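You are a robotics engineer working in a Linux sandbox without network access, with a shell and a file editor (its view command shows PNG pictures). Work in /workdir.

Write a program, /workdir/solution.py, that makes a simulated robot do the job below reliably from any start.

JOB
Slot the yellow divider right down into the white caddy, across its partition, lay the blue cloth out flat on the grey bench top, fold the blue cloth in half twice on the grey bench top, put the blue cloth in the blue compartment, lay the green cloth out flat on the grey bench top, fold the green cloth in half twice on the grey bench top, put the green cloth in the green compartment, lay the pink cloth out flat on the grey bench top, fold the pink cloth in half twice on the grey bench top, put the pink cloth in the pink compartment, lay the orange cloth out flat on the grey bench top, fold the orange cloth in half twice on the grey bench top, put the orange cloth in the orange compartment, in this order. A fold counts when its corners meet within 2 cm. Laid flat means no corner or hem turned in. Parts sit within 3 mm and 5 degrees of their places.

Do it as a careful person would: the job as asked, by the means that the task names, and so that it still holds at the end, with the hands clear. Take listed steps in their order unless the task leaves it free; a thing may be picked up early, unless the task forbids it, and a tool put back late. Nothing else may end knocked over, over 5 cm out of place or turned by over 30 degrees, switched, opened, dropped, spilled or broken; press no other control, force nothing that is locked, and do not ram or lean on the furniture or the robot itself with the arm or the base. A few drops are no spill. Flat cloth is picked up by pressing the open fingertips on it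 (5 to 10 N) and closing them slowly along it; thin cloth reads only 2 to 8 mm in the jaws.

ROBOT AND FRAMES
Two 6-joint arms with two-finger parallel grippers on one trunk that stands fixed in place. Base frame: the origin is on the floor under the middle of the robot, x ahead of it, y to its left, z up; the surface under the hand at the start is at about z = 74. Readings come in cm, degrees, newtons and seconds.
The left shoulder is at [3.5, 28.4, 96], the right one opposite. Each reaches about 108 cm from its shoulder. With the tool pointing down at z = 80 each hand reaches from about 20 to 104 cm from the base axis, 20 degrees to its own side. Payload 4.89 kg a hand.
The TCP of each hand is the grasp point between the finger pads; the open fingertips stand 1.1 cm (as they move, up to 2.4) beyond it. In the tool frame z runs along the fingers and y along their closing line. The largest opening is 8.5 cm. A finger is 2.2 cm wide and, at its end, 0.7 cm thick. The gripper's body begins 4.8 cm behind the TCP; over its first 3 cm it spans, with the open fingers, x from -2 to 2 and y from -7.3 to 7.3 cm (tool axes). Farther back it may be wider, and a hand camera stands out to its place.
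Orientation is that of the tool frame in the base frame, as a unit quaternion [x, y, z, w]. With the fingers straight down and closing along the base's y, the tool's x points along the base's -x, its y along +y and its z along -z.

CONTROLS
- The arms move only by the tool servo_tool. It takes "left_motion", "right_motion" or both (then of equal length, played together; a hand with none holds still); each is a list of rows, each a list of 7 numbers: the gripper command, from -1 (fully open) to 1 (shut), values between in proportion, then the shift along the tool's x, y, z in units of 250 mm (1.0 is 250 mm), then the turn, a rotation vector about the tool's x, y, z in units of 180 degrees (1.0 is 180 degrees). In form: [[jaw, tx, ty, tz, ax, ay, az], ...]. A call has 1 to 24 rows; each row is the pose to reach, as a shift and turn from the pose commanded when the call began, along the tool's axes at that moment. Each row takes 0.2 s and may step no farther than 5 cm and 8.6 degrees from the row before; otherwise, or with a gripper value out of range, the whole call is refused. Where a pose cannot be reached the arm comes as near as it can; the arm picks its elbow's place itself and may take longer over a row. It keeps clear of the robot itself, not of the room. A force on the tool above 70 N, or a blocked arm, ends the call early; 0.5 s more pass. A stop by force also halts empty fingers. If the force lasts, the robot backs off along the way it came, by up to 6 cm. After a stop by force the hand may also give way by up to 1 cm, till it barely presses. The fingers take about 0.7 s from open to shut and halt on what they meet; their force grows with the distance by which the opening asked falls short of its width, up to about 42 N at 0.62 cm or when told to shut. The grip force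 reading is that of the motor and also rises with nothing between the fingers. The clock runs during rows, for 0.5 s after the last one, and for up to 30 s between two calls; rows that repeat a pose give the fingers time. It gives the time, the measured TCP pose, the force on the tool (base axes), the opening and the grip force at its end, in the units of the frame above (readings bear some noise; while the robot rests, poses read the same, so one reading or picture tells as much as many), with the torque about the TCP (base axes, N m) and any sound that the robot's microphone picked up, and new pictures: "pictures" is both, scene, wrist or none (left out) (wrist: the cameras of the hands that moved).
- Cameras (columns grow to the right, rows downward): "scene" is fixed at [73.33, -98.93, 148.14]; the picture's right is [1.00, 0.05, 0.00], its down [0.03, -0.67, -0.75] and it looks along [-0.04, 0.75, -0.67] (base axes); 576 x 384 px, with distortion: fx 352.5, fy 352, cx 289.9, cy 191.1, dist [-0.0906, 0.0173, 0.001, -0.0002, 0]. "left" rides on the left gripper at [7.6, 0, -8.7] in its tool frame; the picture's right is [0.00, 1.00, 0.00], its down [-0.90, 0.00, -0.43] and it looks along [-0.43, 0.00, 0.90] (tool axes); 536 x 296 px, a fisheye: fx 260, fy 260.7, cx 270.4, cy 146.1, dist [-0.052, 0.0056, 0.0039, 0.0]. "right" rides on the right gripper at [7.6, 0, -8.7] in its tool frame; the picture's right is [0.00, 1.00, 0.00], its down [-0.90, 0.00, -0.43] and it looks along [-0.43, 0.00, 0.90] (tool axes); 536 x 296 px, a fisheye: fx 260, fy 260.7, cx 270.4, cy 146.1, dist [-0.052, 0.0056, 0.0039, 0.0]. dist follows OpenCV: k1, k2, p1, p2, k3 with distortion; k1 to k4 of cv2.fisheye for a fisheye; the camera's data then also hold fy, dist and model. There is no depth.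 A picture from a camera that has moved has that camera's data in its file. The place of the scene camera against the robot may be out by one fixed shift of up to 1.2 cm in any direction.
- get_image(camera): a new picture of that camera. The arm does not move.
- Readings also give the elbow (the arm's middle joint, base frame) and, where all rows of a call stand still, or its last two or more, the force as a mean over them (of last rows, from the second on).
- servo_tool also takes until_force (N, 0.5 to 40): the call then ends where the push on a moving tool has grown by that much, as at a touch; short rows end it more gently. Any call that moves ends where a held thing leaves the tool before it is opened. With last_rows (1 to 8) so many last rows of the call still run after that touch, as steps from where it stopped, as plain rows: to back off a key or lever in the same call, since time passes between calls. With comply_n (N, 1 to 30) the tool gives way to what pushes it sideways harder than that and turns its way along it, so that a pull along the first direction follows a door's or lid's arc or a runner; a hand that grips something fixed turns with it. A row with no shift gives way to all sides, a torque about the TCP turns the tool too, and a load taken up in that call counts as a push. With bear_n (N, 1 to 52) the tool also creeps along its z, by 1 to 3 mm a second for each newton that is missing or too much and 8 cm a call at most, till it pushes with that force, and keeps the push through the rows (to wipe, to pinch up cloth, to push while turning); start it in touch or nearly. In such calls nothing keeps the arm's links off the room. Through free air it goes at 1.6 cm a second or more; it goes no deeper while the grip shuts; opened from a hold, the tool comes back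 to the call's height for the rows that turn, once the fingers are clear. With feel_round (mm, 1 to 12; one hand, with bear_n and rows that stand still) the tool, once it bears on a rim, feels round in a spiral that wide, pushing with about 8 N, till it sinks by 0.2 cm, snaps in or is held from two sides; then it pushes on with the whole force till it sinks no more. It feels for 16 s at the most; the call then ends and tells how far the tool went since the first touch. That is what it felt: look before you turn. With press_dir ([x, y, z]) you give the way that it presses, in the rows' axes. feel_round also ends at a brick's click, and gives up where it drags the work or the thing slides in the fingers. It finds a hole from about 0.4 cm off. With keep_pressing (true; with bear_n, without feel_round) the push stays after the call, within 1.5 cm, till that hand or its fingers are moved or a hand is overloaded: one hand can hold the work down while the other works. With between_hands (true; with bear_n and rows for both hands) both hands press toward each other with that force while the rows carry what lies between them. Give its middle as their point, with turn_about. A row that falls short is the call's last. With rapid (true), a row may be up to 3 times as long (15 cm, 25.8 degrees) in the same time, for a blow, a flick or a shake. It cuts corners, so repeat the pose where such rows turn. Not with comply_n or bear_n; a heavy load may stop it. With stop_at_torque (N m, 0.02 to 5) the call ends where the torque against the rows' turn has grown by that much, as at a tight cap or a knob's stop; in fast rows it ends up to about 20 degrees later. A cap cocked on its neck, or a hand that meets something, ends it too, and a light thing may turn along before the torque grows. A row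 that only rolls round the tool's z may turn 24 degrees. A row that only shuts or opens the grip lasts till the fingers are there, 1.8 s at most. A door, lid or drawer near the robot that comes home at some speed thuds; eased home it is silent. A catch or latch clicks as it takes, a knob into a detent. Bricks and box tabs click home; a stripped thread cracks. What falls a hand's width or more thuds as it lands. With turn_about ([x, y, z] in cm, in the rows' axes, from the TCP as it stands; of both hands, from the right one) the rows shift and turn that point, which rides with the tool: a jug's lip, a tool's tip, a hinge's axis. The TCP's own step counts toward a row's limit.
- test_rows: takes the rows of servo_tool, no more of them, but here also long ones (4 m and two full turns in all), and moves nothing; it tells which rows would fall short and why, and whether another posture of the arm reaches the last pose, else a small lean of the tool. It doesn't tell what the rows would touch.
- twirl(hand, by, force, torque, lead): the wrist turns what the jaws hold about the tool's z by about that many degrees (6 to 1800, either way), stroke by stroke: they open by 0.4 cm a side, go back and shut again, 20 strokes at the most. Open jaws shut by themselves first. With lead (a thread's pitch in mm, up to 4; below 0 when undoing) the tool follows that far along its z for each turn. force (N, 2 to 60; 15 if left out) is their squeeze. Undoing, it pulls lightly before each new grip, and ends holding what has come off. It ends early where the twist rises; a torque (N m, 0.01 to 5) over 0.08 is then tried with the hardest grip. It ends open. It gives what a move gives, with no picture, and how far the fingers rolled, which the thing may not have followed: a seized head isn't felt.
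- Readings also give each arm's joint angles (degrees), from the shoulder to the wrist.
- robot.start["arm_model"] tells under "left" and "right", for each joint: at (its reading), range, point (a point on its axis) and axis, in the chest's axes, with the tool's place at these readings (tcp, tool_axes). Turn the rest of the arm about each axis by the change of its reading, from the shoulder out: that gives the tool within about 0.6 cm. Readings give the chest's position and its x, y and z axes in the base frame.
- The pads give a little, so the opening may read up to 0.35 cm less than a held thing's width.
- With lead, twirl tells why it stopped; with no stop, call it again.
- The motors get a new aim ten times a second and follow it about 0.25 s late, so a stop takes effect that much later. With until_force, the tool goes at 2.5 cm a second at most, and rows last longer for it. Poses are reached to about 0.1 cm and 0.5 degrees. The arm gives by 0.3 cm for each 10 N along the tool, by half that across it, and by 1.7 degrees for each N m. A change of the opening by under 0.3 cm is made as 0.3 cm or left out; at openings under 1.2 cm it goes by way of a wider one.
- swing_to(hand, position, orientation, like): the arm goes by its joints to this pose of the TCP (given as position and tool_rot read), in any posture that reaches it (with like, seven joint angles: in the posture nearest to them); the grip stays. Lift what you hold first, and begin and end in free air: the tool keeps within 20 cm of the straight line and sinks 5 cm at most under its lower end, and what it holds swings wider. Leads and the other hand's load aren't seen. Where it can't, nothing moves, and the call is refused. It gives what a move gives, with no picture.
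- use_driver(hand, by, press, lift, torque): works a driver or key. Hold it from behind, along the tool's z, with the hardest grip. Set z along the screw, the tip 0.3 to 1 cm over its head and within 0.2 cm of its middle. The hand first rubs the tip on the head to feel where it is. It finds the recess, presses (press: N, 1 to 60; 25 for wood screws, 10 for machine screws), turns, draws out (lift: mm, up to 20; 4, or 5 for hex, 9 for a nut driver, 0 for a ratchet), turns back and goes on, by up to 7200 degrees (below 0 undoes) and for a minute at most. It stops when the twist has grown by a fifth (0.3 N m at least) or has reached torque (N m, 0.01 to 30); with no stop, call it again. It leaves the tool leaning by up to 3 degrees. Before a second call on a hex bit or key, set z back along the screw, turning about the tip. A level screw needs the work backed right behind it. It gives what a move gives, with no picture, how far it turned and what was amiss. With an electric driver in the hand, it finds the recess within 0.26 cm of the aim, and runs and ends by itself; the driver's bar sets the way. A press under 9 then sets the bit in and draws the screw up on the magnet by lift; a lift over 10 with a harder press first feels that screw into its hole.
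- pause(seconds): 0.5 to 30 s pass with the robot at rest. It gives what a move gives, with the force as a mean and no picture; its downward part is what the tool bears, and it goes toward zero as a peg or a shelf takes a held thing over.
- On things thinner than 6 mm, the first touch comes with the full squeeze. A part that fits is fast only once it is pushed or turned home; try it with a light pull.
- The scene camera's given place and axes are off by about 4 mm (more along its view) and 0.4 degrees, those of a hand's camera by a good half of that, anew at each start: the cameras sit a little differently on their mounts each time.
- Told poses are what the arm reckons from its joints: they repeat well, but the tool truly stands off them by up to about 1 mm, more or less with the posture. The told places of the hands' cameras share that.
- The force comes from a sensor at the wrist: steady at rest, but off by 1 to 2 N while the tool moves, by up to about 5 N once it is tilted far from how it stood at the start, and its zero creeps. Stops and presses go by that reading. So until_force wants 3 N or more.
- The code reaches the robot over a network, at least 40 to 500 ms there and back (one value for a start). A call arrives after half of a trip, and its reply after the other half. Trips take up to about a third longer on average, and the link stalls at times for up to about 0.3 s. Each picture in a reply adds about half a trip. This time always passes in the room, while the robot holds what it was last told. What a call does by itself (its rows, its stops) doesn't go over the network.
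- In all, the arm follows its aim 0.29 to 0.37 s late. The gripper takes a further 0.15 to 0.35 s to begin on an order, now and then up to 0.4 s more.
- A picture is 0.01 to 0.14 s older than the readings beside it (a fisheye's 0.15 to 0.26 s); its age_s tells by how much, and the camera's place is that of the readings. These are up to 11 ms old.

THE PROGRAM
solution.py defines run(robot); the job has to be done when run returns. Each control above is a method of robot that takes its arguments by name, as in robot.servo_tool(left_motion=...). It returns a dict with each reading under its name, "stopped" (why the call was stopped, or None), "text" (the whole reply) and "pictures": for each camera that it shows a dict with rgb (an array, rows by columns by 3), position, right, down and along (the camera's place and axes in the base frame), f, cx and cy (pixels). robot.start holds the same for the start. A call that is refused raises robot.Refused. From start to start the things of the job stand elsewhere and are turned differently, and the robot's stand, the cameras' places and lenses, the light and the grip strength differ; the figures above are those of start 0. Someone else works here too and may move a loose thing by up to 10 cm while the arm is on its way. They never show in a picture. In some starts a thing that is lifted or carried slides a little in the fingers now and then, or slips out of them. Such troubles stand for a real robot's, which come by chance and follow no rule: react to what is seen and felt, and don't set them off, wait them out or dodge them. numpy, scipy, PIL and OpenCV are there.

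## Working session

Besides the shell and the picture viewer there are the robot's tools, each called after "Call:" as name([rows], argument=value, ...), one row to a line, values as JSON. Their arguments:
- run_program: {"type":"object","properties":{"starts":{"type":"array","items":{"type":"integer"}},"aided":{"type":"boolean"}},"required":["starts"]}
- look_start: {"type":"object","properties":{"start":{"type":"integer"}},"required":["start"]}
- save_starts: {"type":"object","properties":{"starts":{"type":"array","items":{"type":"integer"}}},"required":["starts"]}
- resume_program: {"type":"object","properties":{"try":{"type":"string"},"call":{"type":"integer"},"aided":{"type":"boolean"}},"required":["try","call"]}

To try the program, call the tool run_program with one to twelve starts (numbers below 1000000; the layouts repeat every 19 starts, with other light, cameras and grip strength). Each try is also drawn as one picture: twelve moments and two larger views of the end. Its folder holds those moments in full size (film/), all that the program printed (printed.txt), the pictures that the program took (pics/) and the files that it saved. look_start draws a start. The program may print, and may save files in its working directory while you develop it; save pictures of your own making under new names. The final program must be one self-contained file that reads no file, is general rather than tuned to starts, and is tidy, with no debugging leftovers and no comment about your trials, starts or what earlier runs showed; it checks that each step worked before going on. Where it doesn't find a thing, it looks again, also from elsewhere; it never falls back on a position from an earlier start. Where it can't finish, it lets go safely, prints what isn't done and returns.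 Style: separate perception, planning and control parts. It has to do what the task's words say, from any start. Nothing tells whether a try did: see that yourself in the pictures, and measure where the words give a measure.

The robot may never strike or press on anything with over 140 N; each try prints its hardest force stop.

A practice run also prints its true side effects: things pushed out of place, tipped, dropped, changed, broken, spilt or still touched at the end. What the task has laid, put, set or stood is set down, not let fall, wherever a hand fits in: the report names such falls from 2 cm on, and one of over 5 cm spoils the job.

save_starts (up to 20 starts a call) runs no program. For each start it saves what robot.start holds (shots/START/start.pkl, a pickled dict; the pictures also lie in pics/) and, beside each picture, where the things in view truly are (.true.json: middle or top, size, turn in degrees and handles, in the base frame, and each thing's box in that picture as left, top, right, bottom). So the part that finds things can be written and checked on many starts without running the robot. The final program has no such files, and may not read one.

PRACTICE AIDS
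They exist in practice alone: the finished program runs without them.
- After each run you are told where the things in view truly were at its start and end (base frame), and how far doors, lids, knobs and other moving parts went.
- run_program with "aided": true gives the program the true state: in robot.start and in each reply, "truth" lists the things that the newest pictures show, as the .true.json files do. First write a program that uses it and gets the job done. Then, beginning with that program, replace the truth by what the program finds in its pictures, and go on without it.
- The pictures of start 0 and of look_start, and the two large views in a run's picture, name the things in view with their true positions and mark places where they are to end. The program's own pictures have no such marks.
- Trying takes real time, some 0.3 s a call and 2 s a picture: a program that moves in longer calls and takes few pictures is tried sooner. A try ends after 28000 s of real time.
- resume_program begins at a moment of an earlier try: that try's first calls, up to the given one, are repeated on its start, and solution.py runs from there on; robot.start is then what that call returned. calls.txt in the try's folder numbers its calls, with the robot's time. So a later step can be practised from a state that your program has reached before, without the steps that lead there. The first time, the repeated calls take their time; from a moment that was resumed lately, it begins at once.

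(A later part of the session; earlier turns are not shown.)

View /workdir/v/a.png

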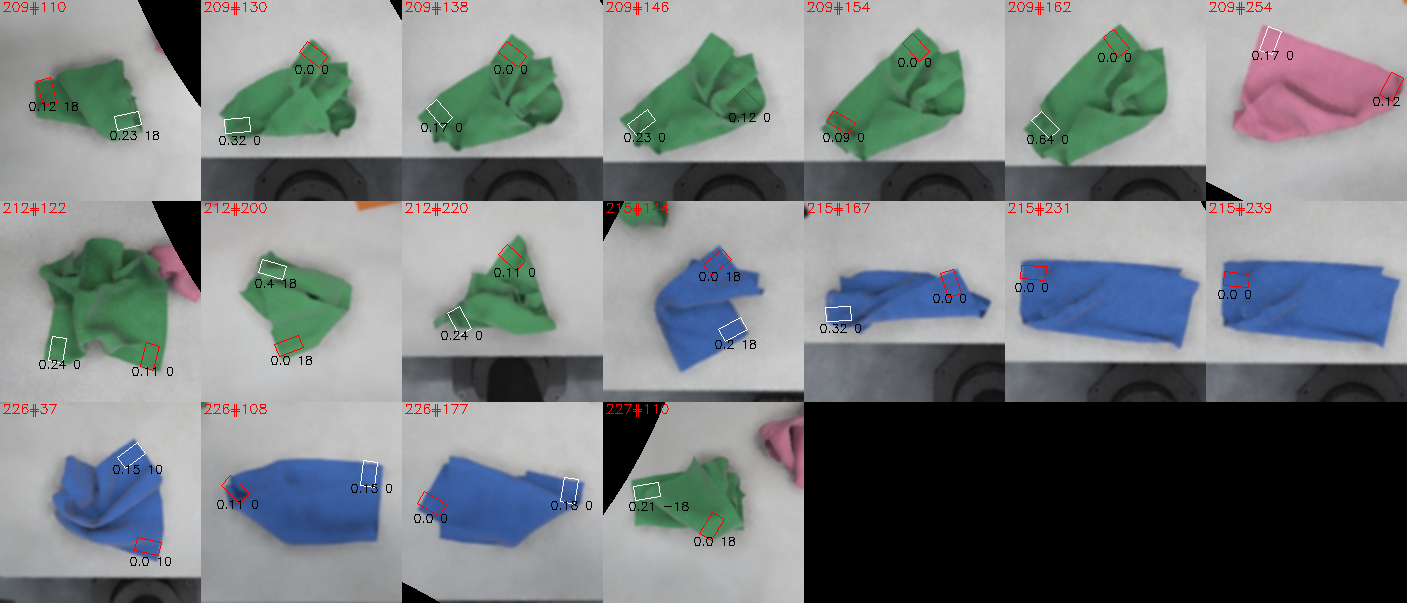

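```bash
cd /workdir; ls; wc -l src/p*.py; cat build.sh; cat src/p0_head.py; cat src/p3_plan.py
```

```text
__pycache__
build.sh
col.py
d1.py
ed.py
film.py
fs.py
hang.py
lg.sh
lib.py
lk.sh
ml.sh
mock.py
mont.py
old
peek.py
pics
pl.py
pl2.py
pv.py
res.sh
rp.py
rr.sh
runs
sheet.py
shots
solution.py
src
start0
t1.py
t10.py
t11.py
t12.py
t13.py
t14.py
t15.py
t16.py
t17.py
t18.py
t19.py
t2.py
t20.py
t21.py
t22.py
t23.py
t24.py
t25.py
t26.py
t27.py
t28.py
t29.py
t3.py
t30.py
t31.py
t32.py
t33.py
t34.py
t4.py
t5.py
t6.py
t7.py
t8.py
t9.py
tv.py
tz.py
v
ws.py
z.py
zj.py
zz.py
   92 src/p0_head.py
  302 src/p1_percep.py
  269 src/p2_cloth.py
  193 src/p3_plan.py
  484 src/p4_clothplan.py
  124 src/p5_control.py
  234 src/p6_hands.py
  280 src/p7_job.py
 1978 total
#!/bin/bash
cd /workdir
if [ -n "$1" ]; then cat src/p[0-9]*.py src/dev.py src/dev2.py src/dev3.py src/$1 > solution.py; else cat src/p[0-9]*.py > solution.py; fi
cat src/p[0-9]*.py > lib.py
python3 -m py_compile solution.py
"""Slots the divider into the caddy, then lays out, folds and puts away four cloths.

Parts: geometry, perception, planning, control and the job itself. Units: cm, degrees, newtons.
"""
import contextlib
import itertools
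from dataclasses import astuple, dataclass, replace
from functools import cached_property

import cv2
import numpy as np
from scipy import ndimage
from scipy.optimize import least_squares
from scipy.spatial.transform import Rotation

HANDS = ("left", "right")
SIDE = {"left": 1.0, "right": -1.0}
OTHER = {"left": "right", "right": "left"}
CLOTHS = ("blue", "green", "pink", "orange")

NOMINAL_BENCH_Z = 74.0
FULL_OPENING = 8.5
LEAST_OPENING = 1.4  # the fingers reach narrower openings only by a slow detour
FINGERTIP = 2.4  # how far the shut fingertips stand beyond the TCP

# The caddy in its own frame, whose x runs along the divider's slot.
CADDY_SIDE, CADDY_HEIGHT, CADDY_FLOOR = 34.0, 4.0, 0.45
LABEL_SIDE = 13.0
LABELS = {"blue": (-8.4, 8.4), "green": (-8.4, -8.4), "pink": (8.4, 8.4), "orange": (8.4, -8.4)}
DIVIDER_SIZE = np.array([33.0, 0.4, 5.2])
STAND_SIZE = (22.0, 5.0)
CLOTH_SIDE = 25.5


class Trouble(Exception):
    """A step did not go as planned."""


# ======================================================================================
# Geometry
# ======================================================================================

def turn(axis, degrees):
    return Rotation.from_euler(axis, degrees, degrees=True).as_matrix()


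def norm(v):
    return np.linalg.norm(v, axis=-1)


def unit(v):
    v = np.asarray(v, float)
    return v / (norm(v)[..., None] + 1e-12)


def heading(v):
    return float(np.degrees(np.arctan2(v[1], v[0])))


def direction(degrees):
    return np.array([np.cos(np.radians(degrees)), np.sin(np.radians(degrees))])


def leftward(v):
    return np.stack([-v[..., 1], v[..., 0]], -1)


def cross(a, b):
    return a[..., 0] * b[..., 1] - a[..., 1] * b[..., 0]


def wrap(angle, period=360.0, about=0.0):
    return (angle - about + period / 2) % period - period / 2 + about


def at_height(xy, z):
    xy = np.asarray(xy, float)[..., :2]
    return np.concatenate([xy, np.full(xy.shape[:-1] + (1,), z)], -1)


def rectangle(centre, yaw, length, width):
    """The corners of a rectangle, anticlockwise."""
    u = direction(yaw)
    signs = np.array([[1, 1], [-1, 1], [-1, -1], [1, -1]]) / 2
    return np.asarray(centre)[:2] + (signs * [length, width]) @ np.array([u, leftward(u)])


def along_sides(polygon, count):
    """So many evenly spaced points on each side of a polygon."""
    return np.vstack(np.linspace(polygon, np.roll(polygon, -1, 0), count, endpoint=False))


# ======================================================================================
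# Planning
# ======================================================================================

POINTING_DOWN = np.diag([-1.0, 1.0, -1.0])
CAMERA_IN_TOOL = np.array([7.6, 0.0, -8.7])
FINGERTIP_HALF_SIZE = np.array([1.1, 0.7])
FINGER_RISE = 1.3  # how far the fingertips draw back as they open


@dataclass(frozen=True)
class Pose:
    """A pose of a hand. At yaw 0 and lean 0 the fingers point down and close along the base's y;
    a positive lean swings them away from the hand's camera."""
    position: np.ndarray
    yaw: float = 0.0
    lean: float = 0.0
    opening: float = FULL_OPENING
    roll: float = 0.0

    @classmethod
    def of(cls, position, axes, rough_yaw, opening):
        yaw, pitch, roll = Rotation.from_matrix(axes @ POINTING_DOWN).as_euler("ZYX", degrees=True)
        return cls(np.array(position, float), wrap(yaw, about=rough_yaw), -pitch, opening, roll)

    @cached_property
    def axes(self):
        return turn("ZYX", [self.yaw, -self.lean, self.roll]) @ POINTING_DOWN

    @property
    def xy(self):
        return self.position[:2]

    @property
    def tips(self):
        return self.position + (FINGERTIP - FINGER_RISE * (self.opening / FULL_OPENING) ** 2) * self.axes[:, 2]

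    def but(self, **changes):
        return replace(self, **changes)

    def at(self, xy=None, z=None):
        return self.but(position=at_height(self.xy if xy is None else xy, self.position[2] if z is None else z))

    def raised(self, by):
        return self.at(z=self.position[2] + by)

    def spun(self, by):
        """The pose turned about the hand's own axis."""
        return Pose.of(self.position, self.axes @ turn("z", -by), self.yaw + by, self.opening)

    def swung(self, by):
        """The pose turned about the line between the fingertips, with the wrist going away from the camera."""
        pose = Pose.of(self.position, self.axes @ turn("y", by), self.yaw, self.opening)
        return pose.but(position=pose.position + self.tips - pose.tips)

    def toward(self, other, share):
        return Pose(*(a + share * (b - a) for a, b in zip(astuple(self), astuple(other))))


def touching(xy, z, yaw, opening=0.0, tilt=(0.0, 0.0)):
    """The pose that has the fingertips over a place and their lowest edge at a height.

    'tilt' points the way that the wrist leans; its length is the angle.
    """
    pose = Pose(at_height(xy, z), yaw, -direction(yaw) @ tilt, opening, -leftward(direction(yaw)) @ tilt)
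    edge = abs(pose.axes[2, :2]) @ (FINGERTIP_HALF_SIZE + [0, opening / 2])
    return pose.but(position=2 * pose.position - pose.tips).raised(edge)


def viewpoint(xy, z, yaw=0.0, lean=-14.0):
    """The pose that puts the hand's camera over a place, which then shows clear of the fingers."""
    pose = Pose(at_height(xy, z), yaw, lean)
    return pose.but(position=pose.position - pose.axes @ CAMERA_IN_TOOL)


class Reach:
    """A simple model of the two arms: what they reach and how near they come to each other."""

    PLATE_EDGE = (10.5, -15.0)  # the upper front edge of the plate that bears the arms: ahead of and above their bases

    def __init__(self, start):
        self.bench_x, self.bench_z = 0.0, NOMINAL_BENCH_Z  # the bench's near edge
        self.base = {}
        for hand in HANDS:
            model = start["arm_model"][hand]
            joints = np.array(model["point"]) + start["chest position"]
            tcp = np.array(model["tcp"]) + start["chest position"]
            sideways = np.array(model["axis"][1])
            in_plane = joints - np.outer(joints @ sideways, sideways)
            self.base[hand] = joints[0]
            self.length = norm(in_plane[3] - in_plane[1]) + norm(in_plane[4] - in_plane[3])
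            self.offset = abs((joints[5] - joints[0]) @ sideways)
            self.hand_length = abs((joints[5] - tcp) @ model["axis"][6])
            self.wrist_length = abs((joints[6] - joints[5]) @ model["axis"][5])

    def wrist(self, pose):
        return pose.position - self.hand_length * pose.axes[:, 2]

    def bearing(self, hand, xy):
        """The heading of the arm's plane; the hand can turn nearly half a turn either way from it."""
        ray = np.asarray(xy)[:2] - self.base[hand][:2]
        return heading(ray) + SIDE[hand] * np.degrees(np.arcsin(min(1.0, self.offset / norm(ray))))

    def wrist_joints(self, hand, pose):
        """The places of the wrist's three joints, from the hand's to the forearm's."""
        wrist = self.wrist(pose)
        left = at_height(direction(self.bearing(hand, wrist) + 90), 0)
        bend = wrist - self.wrist_length * unit(np.cross(pose.axes[:, 2], left))
        return wrist, bend, bend + SIDE[hand] * self.offset * left

    def spare(self, hand, pose):
        """How much of the arm's length is left over in this pose."""
        return self.length - norm(self.wrist_joints(hand, pose)[2] - self.base[hand])

    def reaches(self, hand, pose):
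        wrist, bend, forearm = self.wrist_joints(hand, pose)
        base = self.base[hand]
        clears_trunk = norm(np.maximum((bend - base)[::2] - self.PLATE_EDGE, 0)) > 4.8 and forearm[0] > base[0] + 15
        clears_bench = norm(np.maximum([self.bench_x - forearm[0], forearm[2] - self.bench_z], 0)) > 8.3
        twist = wrap(heading((bend - wrist) @ pose.axes), about=pose.yaw - self.bearing(hand, wrist))
        return (clears_trunk and clears_bench and wrist[0] > base[0] + 16.5 and norm(forearm - base) < self.length - 2.5
                and abs(twist) < 168)

    def allows(self, *stages, gap=1.5):
        return all(all(self.reaches(*item) for item in poses.items()) and self.gap(self.with_rests(poses)) > gap
                   for poses in stages)

    def passes(self, first, last):
        """Whether the arms keep clear of each other on the straight way between two pairs of poses."""
        least = min(3.3, self.gap(first), max(self.gap(last), 1.5)) - 0.3
        return all(self.gap({hand: first[hand].toward(last[hand], share) for hand in HANDS}) > least
                   for share in np.linspace(0.1, 1, 10))

    def drawn_in(self, hand, pose):
        """The pose, moved toward the arm's base as far as it takes to reach it with ease."""
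        for _ in range(60):
            if self.spare(hand, pose) > 4:
                break
            pose = pose.at(pose.xy + unit(self.base[hand][:2] - pose.xy))
        return pose

    def balls(self, hand, pose):
        """Middles and radii of balls that cover the hand, its camera, the wrist and the forearm."""
        wrist, bend, forearm = self.wrist_joints(hand, pose)
        forward = at_height(direction(self.bearing(hand, wrist)), 0)
        spread = 2.0 + pose.opening / 3
        in_tool = [(0, pose.opening / 2, 0), (0, -pose.opening / 2, 0), (0, spread, -6), (0, -spread, -6),
                   CAMERA_IN_TOOL, (0, 0, -12), (0, 0, -18)]
        on_arm = [wrist, (wrist + bend) / 2, bend, (bend + forearm) / 2, *(forearm - back * forward for back in (0, 8, 16))]
        middles = np.vstack([pose.position + np.array(in_tool) @ pose.axes.T, on_arm])
        return middles, np.array([2.0, 2.0, 2.8, 2.8, 3.2, 4.8, 4.8] + [5.0] * len(on_arm))

    def gap(self, poses):
        """The least distance between the two arms."""
        (a, radii_a), (b, radii_b) = (self.balls(hand, poses[hand]) for hand in HANDS)
        return float((norm(a[:, None] - b) - radii_a[:, None] - radii_b).min())

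    def rest(self, hand, yaw=0.0):
        """A pose out of the way of the other hand and of its camera."""
        return Pose(at_height(self.base[hand][:2] + [40.0, SIDE[hand] * 8.0], self.bench_z + 30),
                    float(np.clip(yaw, -120, 120)))

    def with_rests(self, poses, now=None):
        return {hand: poses.get(hand) or self.rest(hand, now[hand].yaw if now else 0.0) for hand in HANDS}

    def route(self, now, goals):
        """The stages that take the hands to goals, over the things on the bench and round each other."""
        goals = self.with_rests(goals, now)
        clear = self.bench_z + FINGERTIP + 7
        first, last = ({hand: pose.at(z=max(pose.position[2], clear)) for hand, pose in poses.items()}
                       for poses in (now, goals))
        ways = [[]] + [[{**first, hand: last[hand]}] for hand in HANDS]
        for hand in HANDS:
            aside = self.rest(hand, first[hand].yaw)
            ways.append([{**first, hand: aside}, {**last, hand: aside}])
        apart = [self.with_rests({}, poses) for poses in (first, last)]
        via = next((via for via in ways if all(map(self.passes, [first] + via, via + [last]))), apart)
        stages = [first]
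        for stage in (*via, last):
            midway = {hand: stages[-1][hand].toward(stage[hand], 0.5) for hand in HANDS}
            if min(self.spare(*item) for item in midway.items()) < 2.5:
                stages.append({hand: self.drawn_in(hand, pose) for hand, pose in midway.items()})
            stages.append(stage)
        return stages + [goals]

    def lookout(self, hand, xy, z, yaw):
        """The pose, turned as little as may be from a yaw, from which a hand looks down on a place."""
        wished = [viewpoint(xy, z, angle) for angle in range(-120, 121, 30)]
        options = [(self.drawn_in(hand, pose), pose) for pose in wished]
        return min(((norm(pose.xy - wish.xy) + abs(pose.yaw - yaw) / 30, pose) for pose, wish in options
                    if self.allows({hand: pose})), key=lambda option: option[0], default=(np.inf, None))
```

```bash
cd /workdir; cat src/p4_clothplan.py
```

```text
# ---- handling the divider --------------------------------------------------------------

DIVIDER_GRIP = np.array([-1.9, 0.0, 2.3])  # beside the middle, so that the fingers clear the partition


def divider_grip(divider, opening=0.0):
    return Pose(divider.to_base(DIVIDER_GRIP), divider.yaw, -divider.dip, opening)


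def divider_seat(caddy):
    return Placed(caddy.to_base([0, 0, DIVIDER_SIZE[2] / 2]), wrap(caddy.yaw, 180))


def slotting(seat):
    """The hand's poses that work the divider in, weaving so that it finds its way: first the far end into its slot,
    then the near end, then the notch over the partition."""
    rim = CADDY_HEIGHT - CADDY_FLOOR
    along, across, about_end = np.array([[1, 0, 0, 0, 0], [0, 1, 0, 0, 0], [0, 0.5, 0, -np.degrees(1 / DIVIDER_SIZE[0]), 0]])

    def weave(first, last, way, swings):
        return [(x, 0, z, 0, dip) + swing * way for (x, z, dip), swing in zip(np.linspace(first, last, len(swings)), swings)]

    points = [(-0.3, 0, rim + 1.8, 0, 3.5),
              *weave((-0.3, rim + 1.05, 3.5), (-0.3, rim + 0.4, 3.5), across, [0.25, -0.25] * 3),
              *weave((-0.15, rim + 0.2, 3.5), (0.5, rim - 0.8, 3.5), across, [0.25, -0.25] * 3 + [0.17, -0.12, 0.07, 0]),
              *weave((0.5, rim - 0.8, 3), (0.65, rim - 0.8, -0.3), about_end, 0.6 * np.sin(np.linspace(0, 4 * np.pi, 33))),
              *weave((0.3, rim / 2 + 0.15, 0), (0.3, rim / 2 - 0.6, 0), along, [0.3, -0.3] * 3 + [0]), (0.3, 0, -0.4, 0, 0)]
    return [divider_grip(Placed(seat.to_base(point[:3]), seat.yaw + point[3], point[4])) for point in points]


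# ---- handling cloth --------------------------------------------------------------------

SMALL_BITE, LARGE_BITE = 2.7, 3.6  # the openings from which a cloth is pinched up
CLAMP_DEPTH = 2.3  # how far the fingers reach into a cloth from its side
OVERHANG = 2.3  # how far a cloth is slid out over the bench's edge, so that a finger gets under it
RELEASE = 2.4  # the opening that lets go of a folded cloth
OFF_EDGE = 1.55  # how far from the edge the middle of a finger passes along it
LEANS = ((60, 0), (54, 0), (54, 8), (52, 15), (48, 22), (48, 30))  # tilts and splays of a hand at the edge, the best first


@dataclass(frozen=True)
class Track:
    """A straight way over a surface for one hand, or for two side by side."""
    origin: np.ndarray
    way: np.ndarray
    yaws: dict
    sense: float = 0.0  # 1 where the left hand keeps to the left of the way, -1 where the right one does
    span: float = 0.0
    splay: float = 0.0  # how far two hands lean away from each other

    def at(self, along, height, tilt=0.0, opening=0.0):
        """The hands' poses at a point of the track; with a positive tilt the wrists go ahead."""
        poses = {}
        for hand, yaw in self.yaws.items():
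            outward = self.sense * SIDE[hand] * leftward(self.way)
            xy = self.origin[:2] + along * self.way + outward * self.span / 2
            poses[hand] = touching(xy, self.origin[2] + height, yaw, opening, tilt * self.way + self.splay * outward)
        return poses

    def moved(self, middle, by, ahead):
        """The track turned by an angle, with its origin so far ahead of a place."""
        way = direction(heading(self.way) + by)
        return replace(self, origin=middle + ahead * at_height(way, 0), way=way,
                       yaws={hand: yaw + by for hand, yaw in self.yaws.items()})

    def spanning(self, span):
        return replace(self, span=span, splay=float(np.clip(2 * (19 - span), 0, 16)))


def raised(poses, by):
    return {hand: pose.raised(by) for hand, pose in poses.items()}


def abreast(tracks, along, height, tilt, opening=0.0):
    """The poses of hands that each follow a track of their own."""
    return {hand: pose for track in tracks for hand, pose in track.at(along, height, tilt, opening).items()}


class Plan:
    def landmarks(self, reach):
        """The stages by which to judge whether the arms can carry the plan out."""
        raise NotImplementedError

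    def suits(self, reach):
        return reach.allows(*self.landmarks(reach))


@dataclass(frozen=True)
class Laying(Plan):
    """How a cloth is taken up, hung from the hands and laid down along a track, up to the track's origin."""
    grips: dict
    track: Track
    free: float  # how far the cloth hangs below the fingertips
    drag: float  # how far its end is drawn over the surface
    tilt: float
    height: float = 0.3

    def hanging(self, clearance=2.5):
        return self.track.at(-self.free - self.drag - 2, self.free + clearance)

    def ascent(self, reach):
        lifts = [{hand: pose.raised(share * (self.free + 1.5)).but(opening=0.0) for hand, pose in self.grips.items()}
                 for share in (1, 0.75, 0.5, 0.25)]
        return [next(filter(reach.allows, lifts), lifts[-1]), self.hanging()]

    def descent(self):
        at, free = self.track.at, self.free
        return [at(-free - self.drag, free), at(-free - self.drag / 2, free - 1.5), at(-free, free - 3),
                at(-1.5, 3, self.tilt), at(0, self.height, self.tilt)]

    def retreat(self, opening):
        return self.track.at(0.3 + self.tilt / 12, self.height + 3.6 - self.tilt / 16, self.tilt, opening)

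    def landmarks(self, reach):
        return [self.grips, *self.ascent(reach), self.descent()[-1], self.retreat(2.4)]

    def suits(self, reach):
        stages = [reach.with_rests(stage) for stage in self.landmarks(reach)]
        return reach.allows(*stages) and reach.passes(*stages[1:3])


@dataclass(frozen=True)
class Stroking(Plan):
    """How the hands go along tracks while they press on a cloth."""
    tracks: list
    course: list  # row by row: how far along, the tilt and the opening

    def at(self, height, along, tilt, opening):
        return abreast(self.tracks, along, height, tilt, opening)

    def approach(self):
        along, tilt, opening = self.course[0]
        return [self.at(0.2 + above, along - 0.6 * above, tilt, opening) for above in (1.5, 0.5, 0)]

    def push(self):
        return [self.at(0.2, *row) for row in (self.course[0], *self.course, self.course[-1])]

    def landmarks(self, reach):
        return [self.at(7, *self.course[0]), self.at(0, *self.course[0]), self.at(0, *self.course[-1])]


@dataclass(frozen=True)
class Sliding(Plan):
    """How the hands press their open fingertips on a cloth and slide it over the bench, from stop to stop."""
    stops: list

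    def approach(self):
        return [raised(self.stops[0], above) for above in (1.5, 0.5, 0)]

    def push(self):
        rows = []
        for first, last in zip(self.stops, self.stops[1:]):
            count = 3 + int(max(norm(last[hand].xy - first[hand].xy) for hand in first) / 1.3)
            rows += [{hand: first[hand].toward(last[hand], share) for hand in first} for share in np.linspace(0, 1, count)]
        return rows

    def landmarks(self, reach):
        return [raised(self.stops[0], 7), *self.stops, raised(self.stops[-1], 7)]


@dataclass(frozen=True)
class Clamping(Plan):
    """How the hands reach under the corners that overhang the bench's edge, and clamp all layers there.

    Each hand's track begins where its fingertips are to hold the cloth, and leads out of the cloth.
    """
    tracks: list
    tilt: float
    splay: float  # leans the hands over the bench, away from the robot's trunk

    def approach(self):
        return {hand: pose.but(position=pose.position - 4.7 * pose.axes[:, 2]) for hand, pose in self.entry().items()}

    def entry(self, share=1.0, sunk=1.0, swing=0.0):
        tracks = [replace(track, splay=self.splay) for track in self.tracks]
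        poses = abreast(tracks, -share * (self.tilt - 34) / 20, -0.3 - sunk * (3.9 - self.splay / 45), self.tilt,
                        self.OPENING * share)
        outward = swing * (0.4 - self.splay / 35) + sunk * self.splay / 75
        return {hand: pose.at(pose.xy - [outward, 0]) for hand, pose in poses.items()}

    def closing(self):
        """The lower fingers rise under the drooping cloth and swing out with it; only then the upper ones come down."""
        return [self.entry(*point) for point in ((0.9, 0.75), (0.8, 0.5, 0.6), (0.7, 0.3, 1), (0.55, 0.15, 1), (0.4, 0.15, 0.5),
                                                 (0.24, 0.15), (0.24, 0.15), (0, 0), (0, 0))]

    def landmarks(self, reach):
        return [self.approach(), self.entry(), *self.ascent(), *self.descent(), self.retreat()]

    def suits(self, reach):
        return reach.allows(*self.landmarks(reach), gap=-np.inf)


@dataclass(frozen=True)
class Flipping(Clamping):
    """Turns one end of a cloth over, on a slack arc, onto the other end."""
    goals: list  # the hands' tracks at the other end
    spin: float

    OPENING = 6.2

    def on_arc(self, share, height, spun, along=0.0, opening=0.0):
        poses = {}
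        for track, goal in zip(self.tracks, self.goals):
            (hand,), radius = track.yaws, norm(goal.origin - track.origin) / 2
            first, last = (way.at(along - 0.6 * height, height * radius, tilt, opening)[hand]
                           for way, tilt in ((replace(track, splay=self.splay), self.tilt), (goal, 52)))
            poses[hand] = first.toward(last, share).spun(SIDE[hand] * spun * self.spin)
        return poses

    def ascent(self):
        return [self.on_arc(*point) for point in ((0.05, 0.25, 0.15), (0.14, 0.5, 0.3), (0.4, 0.88, 0.5), (0.5, 1, 0.63))]

    def descent(self):
        return [self.on_arc(*point) for point in ((0.72, 0.7, 0.8), (0.9, 0.35, 0.93), (1, 0.12, 1))]

    def retreat(self):
        return self.on_arc(1, 0.15, 1, 4.5, RELEASE)


@dataclass(frozen=True)
class Stowing(Clamping):
    """Hangs a folded cloth from its four own corners, carries it over the caddy's walls and lays it down."""
    start: Track  # the hand's track, turned toward the cloth's diagonal
    goal: Track  # the same in the compartment

    OPENING = 7.2
    SKEW = 27  # how far that track is turned
    FREE = 15.0  # how far the cloth hangs below the fingertips

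    def on(self, track, *point):
        return {hand: pose.swung(self.SKEW + self.splay / 3) for hand, pose in track.at(*point).items()}

    def ascent(self):
        clear = self.FREE + DIVIDER_SIZE[2] + 2.5
        return [*(self.on(self.start, *point) for point in ((-2, 5, 45), (-7, 13, 25), (-7, clear, 25))),
                self.on(self.goal, 3 - self.FREE, clear, 25)]

    def descent(self):
        landing = [(ahead - self.FREE, self.FREE - down, 25) for ahead, down in ((2, -0.3), (3.6, 1.9), (7.7, 4.8))]
        return [self.on(self.goal, *point) for point in (*landing, (-2.3, 4.3, 30), (-1.9, 2.3, 30))]

    def retreat(self):
        return self.on(self.goal, 1.7, 6, 30, RELEASE)


def in_order(options):
    return [plan for _, plan in sorted(options, key=lambda option: option[0])]


def work_spot(room, edge):
    """The place by the bench's edge with the most room for the flat cloth, and for the hands beside it."""
    def cost(spot):
        cloth, hands = (room.crowding(rectangle(spot, edge.yaw, CLOTH_SIDE + 2, CLOTH_SIDE + more)) for more in (3, 23))
        return cloth + hands / 10 + spot[1] ** 2 / 20

    return min((edge.to_base([CLOTH_SIDE / 2 + 3, along, 0]) for along in range(-14, 15)), key=cost)


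def place_aside(spot, room):
    """A free place behind the work spot."""
    return min((spot + [26, shift, 0] for shift in range(-15, 26, 5)),
               key=lambda place: room.crowding(rectangle(place, 0, 22, 22)))


@dataclass(frozen=True)
class Bite:
    """A pinch beside a corner that holds one of its sides level."""
    place: np.ndarray
    side: np.ndarray  # the way that side runs
    inward: np.ndarray
    opening: float

    @classmethod
    def beside(cls, corner, forward, z, opening):
        side, other = (corner.ahead, corner.behind) if forward else (corner.behind, corner.ahead)
        inward = leftward(side) if forward else -leftward(side)
        depth = opening / 2 + 0.45
        narrowing = np.clip(depth * (other @ side) / max(other @ inward, 0.3), -0.5, 2.0)
        return cls(at_height(corner.tip + (opening - 0.8 + narrowing) * side + depth * inward, z), side, inward, opening)


def two_hand_spreads(bites, spot, reach, room):
    """The ways to spread a cloth by the hem between two bites, the easiest first. That hem ends nearest the robot."""
    free = CLOTH_SIDE - bites[0].opening - 0.4
    options = []
    for order, flips, lean in itertools.product((1, -1), ((0, 0), (0, 1), (1, 0)), (0, 10, 18)):
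        held = dict(zip(HANDS, bites[::order]))
        chord = held["right"].place - held["left"].place
        swing = wrap(heading(chord) + 90)
        yaws = {hand: SIDE[hand] * (180 * flip - 90) for hand, flip in zip(HANDS, flips)}
        track = Track(spot, direction(180), yaws, -1).spanning(np.clip(norm(chord) - 1.5, 9, 19))
        grips = {}
        for hand, bite in held.items():
            yaw = yaws[hand] + swing + wrap(heading(bite.side) - heading(SIDE[hand] * chord))
            apart = -lean * direction(yaw) * (direction(yaw) @ bite.side)
            grips[hand] = touching(bite.place, bite.place[2], yaw, bite.opening, apart)
        if abs(swing) < 125 and reach.allows(grips):
            cost = abs(swing) + 60 * sum(flips) + 2 * lean + 15 * order - 8 * min(reach.gap(grips), 5)
            options += [(cost - 3 * tilt - 8 * drag, Laying(grips, track.moved(spot, 0, free - CLOTH_SIDE / 2), free, drag, tilt))
                        for tilt, drag in itertools.product((30, 15, 0), (7, 4))]
    return in_order(options)


def one_hand_spreads(bites, spot, reach, room):
    """The ways to hang a cloth from one of some bites and lay it down again, the easiest first."""
    half = CLOTH_SIDE / np.sqrt(2)
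    free = 2 * half - 5
    beds = [(spot + [2, shift, 0], bearing) for bearing in (-115, -90, -65, 65, 90, 115) for shift in (-5, 0, 5, 10)]
    costs = [room.crowding(rectangle(middle, bearing, 2 * half + 12, 20)) + norm(middle - spot) + abs(abs(bearing) - 90) / 6
             for middle, bearing in beds]
    options = []
    for hand, bite, lean, facing in itertools.product(HANDS, bites, (0, 15, -15), (1, -1)):
        yaw = wrap(heading(facing * bite.side), about=reach.bearing(hand, bite.place))
        grips = {hand: touching(bite.place, bite.place[2], yaw, bite.opening, lean * direction(yaw))}
        if reach.allows(grips, raised(grips, 7)):
            for cost, (middle, bearing) in zip(costs, beds):
                by = wrap(yaw + bearing - heading(bite.inward), about=reach.bearing(hand, middle)) - yaw
                track = Track(middle, bite.inward, {hand: yaw}).moved(middle, by, free - half)
                options.append((cost + abs(by) / 15 + abs(lean), Laying(grips, track, free, 4, 30)))
    return in_order(options)


def pair_promise(cloth, first, second, laid):
    """How likely two corners, anticlockwise in this order, are the two ends of a hem that isn't turned in."""
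    chord = second.tip - first.tip
    run = (second.place - first.place) % cloth.perimeter
    bends = [abs(wrap(heading(way) - heading(chord))) for way in (first.ahead, -second.behind)]
    doubt = ((max(norm(chord) - CLOTH_SIDE - 0.5, 0) / 1.5) ** 2 + (max(run - CLOTH_SIDE - 1, 0) / 7) ** 2
             + (max(CLOTH_SIDE - 3 - run, 0) / 3.5) ** 2 + (max(max(bends) - 45, 0) / 30) ** 2)
    if cloth.opened > 0.72:
        doubt += 2 * np.clip(CLOTH_SIDE - 0.8 - norm(chord), 0, 2) + 2 * (1 - cross(unit(chord), laid))
    return np.sqrt(first.promise * second.promise) * (np.exp(-doubt / 2) + 0.02) * (13 < norm(chord) < 33)


def spreads(cloth, spot, reach, room, shunned, laid, most_hands, opening):
    """The ways to open a cloth out, the most promising first.

    They keep off the shunned places. 'laid' is the way that the cloth was last laid down, or zero.
    """
    hull = cv2.convexHull(np.float32(cloth.outline))[:, 0]
    corners, lifted = [], laid.any()
    for corner in cloth.corners():
        promise = corner.promise + (0.15 if lifted else 0.02) * corner.pointed * (depth_inside(hull, corner.tip) < 1)
        promise *= 0.2 ** sum(norm(corner.tip - place) < 5 for place in shunned)
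        corners.append(replace(corner, promise=promise / (1 + room.crowding(rectangle(corner.tip, 0, 5, 5)) / 4)))
    choices = [(-corner.promise * (0.03 if lifted else 0.2) * min(norm(corner.tip - cloth.middle) / 14, 1.2),
                (one_hand_spreads, corner, corner)) for corner in corners]
    if most_hands == 2:
        choices += [(-pair_promise(cloth, *pair, laid), (two_hand_spreads, *pair))
                    for pair in itertools.permutations(corners, 2)]
    for planner, first, second in in_order(choice for choice in choices if choice[0] < 0):
        bites = Bite.beside(first, True, spot[2], opening), Bite.beside(second, False, spot[2], opening)
        if all(room.fingers_fit(bite.place) for bite in bites):
            plans = (plan for plan in planner(bites, spot, reach, room) if plan.suits(reach))
            yield from itertools.compress(plans, (rank in (0, 1, 3, 6, 10, 15) for rank in range(16)))


def hems_to_stroke(cloth, laid, stroked):
    """The near and the far hem, as far as they are worth stroking out; the one that was held last comes first."""
    options = []
    for hem in cloth.hems():
        times = sum(hem.outward @ way > 0.7 for way in stroked)
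        need = max(hem.nicks + hem.short * (1 if hem.outward @ laid > 0 else 0.7))
        if abs(hem.outward[0]) > 0.7 and times < 2 and len(stroked) < 3 and (need > 0.6 or not stroked):
            options.append((0.5 * times - need if stroked else -hem.outward @ laid, hem))
    return in_order(options)


def strokings(hem, z):
    """The ways to stroke out both ends of a hem: one finger of each hand holds the cloth, the other pushes on.

    Where a corner is missing, the stroke turns toward it.
    """
    course = [(0.6 * (opening - 1.5), -3.5, opening) for opening in np.linspace(1.5, FULL_OPENING, 10)]
    for share in (1, 0):
        tracks = []
        for hand, k in zip(HANDS, np.argsort(-hem.ends[:, 1])):
            inward = unit(hem.ends[1 - k] - hem.ends[k])
            fan = share * np.clip((hem.nicks[k] - 0.4) / (hem.short[k] + 0.5), 0, 0.8)
            way = unit(hem.outward - fan * inward)
            back = np.clip(hem.short[k] + 2 * hem.nicks[k] + 1 + fan, 4.6 + fan, 9)
            origin = hem.ends[k] + 2.1 * (1 - fan) * inward - back * way
            tracks.append(Track(at_height(origin, z), way, {hand: wrap(heading(way) + 90, 180, -90 * SIDE[hand])}))
        yield Stroking(tracks, course)


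def pressing(lie, inward, span):
    """The poses of two hands whose open fingertips stand side by side on a flat cloth, so far inward of a place."""
    track = Track(lie.to_base([inward, 0, 0]), direction(lie.yaw), {hand: lie.yaw - 90 * SIDE[hand] for hand in HANDS}, 1, span)
    return track.at(0, 0.2, 0, 8.0)


def danglings(frame, spot, edge):
    """The ways to let the near half of a cloth hang over the bench's edge, where all that is turned in falls open,
    and to draw it back by its far hem."""
    far = Placed(at_height(frame[2:].mean(0), spot[2]), heading(leftward(frame[2] - frame[3])))
    for staying in (12, 15):
        lies = [Placed(edge.to_base([inward, edge.to_own(spot)[1], 0]), edge.yaw) for inward in (staying, CLOTH_SIDE + 1.5)]
        yield Sliding([pressing(lie, -5.8, np.clip(norm(frame[2] - frame[3]) - 4.5, 16, 21)) for lie in (far, *lies)])


def lie_of(frame, z):
    """The middle of a frame's first side, facing the opposite side."""
    return Placed(at_height(frame[:2].mean(0), z), heading(frame[2:].mean(0) - frame[:2].mean(0)))


def berths(frame, edge, room, reach, planner):
    """The places, the best for a planner's clampings first, at which a frame's first side overhangs the bench's edge."""
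    corners = lie_of(frame, 0).to_own(at_height(frame, 0))
    options = []
    for along in np.arange(-10, 22.1, 2):
        berth = edge.to_base(corners + [-OVERHANG, along, 0])[:, :2]
        plan = next((plan for plan in planner(berth) if plan.suits(reach)), None)
        if plan:
            hands = rectangle(berth[2:].mean(0), edge.yaw, 8, norm(berth[3] - berth[2]) + 21)
            crowding = room.crowding(berth + [2 * OVERHANG, 0]) + room.crowding(hands) / 3
            options.append((crowding + abs(along) / 4 + abs((berth - frame)[:, 1].mean()) / 2 + plan.splay - plan.tilt, berth))
    return in_order(options)


def unbent(frame, berth):
    """The frame of a cloth that lies about a berth, with its corners in that order and its overhang straightened."""
    frame = min((np.roll(frame, k, 0) for k in range(4)), key=lambda rolled: norm(rolled - berth).sum())
    return np.vstack([frame[:1:-1] + unit(frame[:2] - frame[:1:-1]) * norm(berth[:2] - berth[:1:-1])[:, None], frame[2:]])


def slidings(frame, berth, reach, leading):
    """The ways to slide a cloth to a berth: a flat one with both hands, a folded one with one hand, whose fingers stand
    along a long cloth and across a square one."""
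    lie, goal = lie_of(frame, reach.bench_z), lie_of(berth, reach.bench_z)
    if norm(frame[1] - frame[0]) > 0.75 * CLOTH_SIDE:
        return [Sliding([pressing(place, OVERHANG + 6.5, 19) for place in (lie, goal)])]
    is_long = norm(frame[2] - frame[1]) > 0.75 * CLOTH_SIDE
    inward, yaw, opening, thickness = (CLOTH_SIDE / 2, 90, 8.0, 0.4) if is_long else (OVERHANG + 4.5, 0, 6.0, 0.7)
    options = []
    for hand, half, laps in itertools.product(HANDS, (0, 180), (0, -1, 1)):
        by = wrap(goal.yaw - lie.yaw) + 360 * laps
        midway = wrap(lie.yaw + yaw + half + by / 2, about=reach.bearing(hand, lie.position))
        first, last = (touching(place.to_base([inward, 0, 0]), reach.bench_z + thickness, midway + share * by, opening)
                       for place, share in ((lie, -0.5), (goal, 0.5)))
        turned = last.at((first.xy + last.xy) / 2)
        options.append((2 * abs(by) + abs(midway) + 100 * (hand != leading), Sliding([{hand: pose} for pose in (first, turned, last)])))
    return in_order(options)


def side_track(hand, corner, other, margin, depth, z):
    """The track of a hand that lies on its side and holds a cloth so far from a corner toward another one, and so deep."""
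    along = unit(other - corner)
    outward = SIDE[hand] * leftward(along) * np.sign(along[0])
    way = unit(outward - along / 9)
    return Track(at_height(corner + margin * along - depth * outward, z), way, {hand: wrap(heading(way) - 90 * SIDE[hand])}, -1)


def clamp_margin(corner, edge):
    """How far from an overhanging corner the middle of a finger passes."""
    return -edge.to_own(at_height(corner, 0))[0] - OFF_EDGE


def flippings(frame, edge):
    """The ways to turn the overhanging end of a cloth over onto the other one.

    The end slips on a little as the fingers open, so it is put down short.
    """
    depth = min(CLAMP_DEPTH, norm(frame[1] - frame[0]) / 2 - 3.75)
    tracks, goals = [], []
    for hand, near, far in zip(HANDS, frame[:2], frame[:1:-1]):
        tracks.append(side_track(hand, near, far, clamp_margin(near, edge), depth, edge.position[2]))
        goals.append(side_track(hand, far, near, clamp_margin(near, edge) + 0.6, depth + 0.3, edge.position[2]))
    return [Flipping(tracks, *lean, goals, spin) for lean in LEANS for spin in (150, 140)]


def stowings(frame, edge, hand, caddy, colour, reach):
    """The ways to take a folded cloth by the overhanging corner on a hand's side and lay it in its compartment.

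    That corner ends by the caddy's outer wall, which is lower than the divider.
    """
    k, label = HANDS.index(hand), LABELS[colour]
    track = side_track(hand, frame[k], frame[3 - k], clamp_margin(frame[k], edge), CLAMP_DEPTH + 0.3, edge.position[2])
    start = track.moved(track.origin, SIDE[hand] * Stowing.SKEW, 0)
    lie = Placed(at_height(frame.mean(0), edge.position[2]), heading(frame[k] - frame[k + 2]))
    for lean, end in itertools.product(LEANS, (-1, 1)):
        bed = Placed(caddy.to_base([*label, 0]), caddy.yaw + heading([end, np.sign(label[1])]))
        by = wrap(bed.yaw - lie.yaw, about=reach.bearing(hand, bed.position) - start.yaws[hand])
        yield Stowing([track], *lean, start, start.moved(bed.to_base(lie.to_own(start.origin)), by, 0))
```

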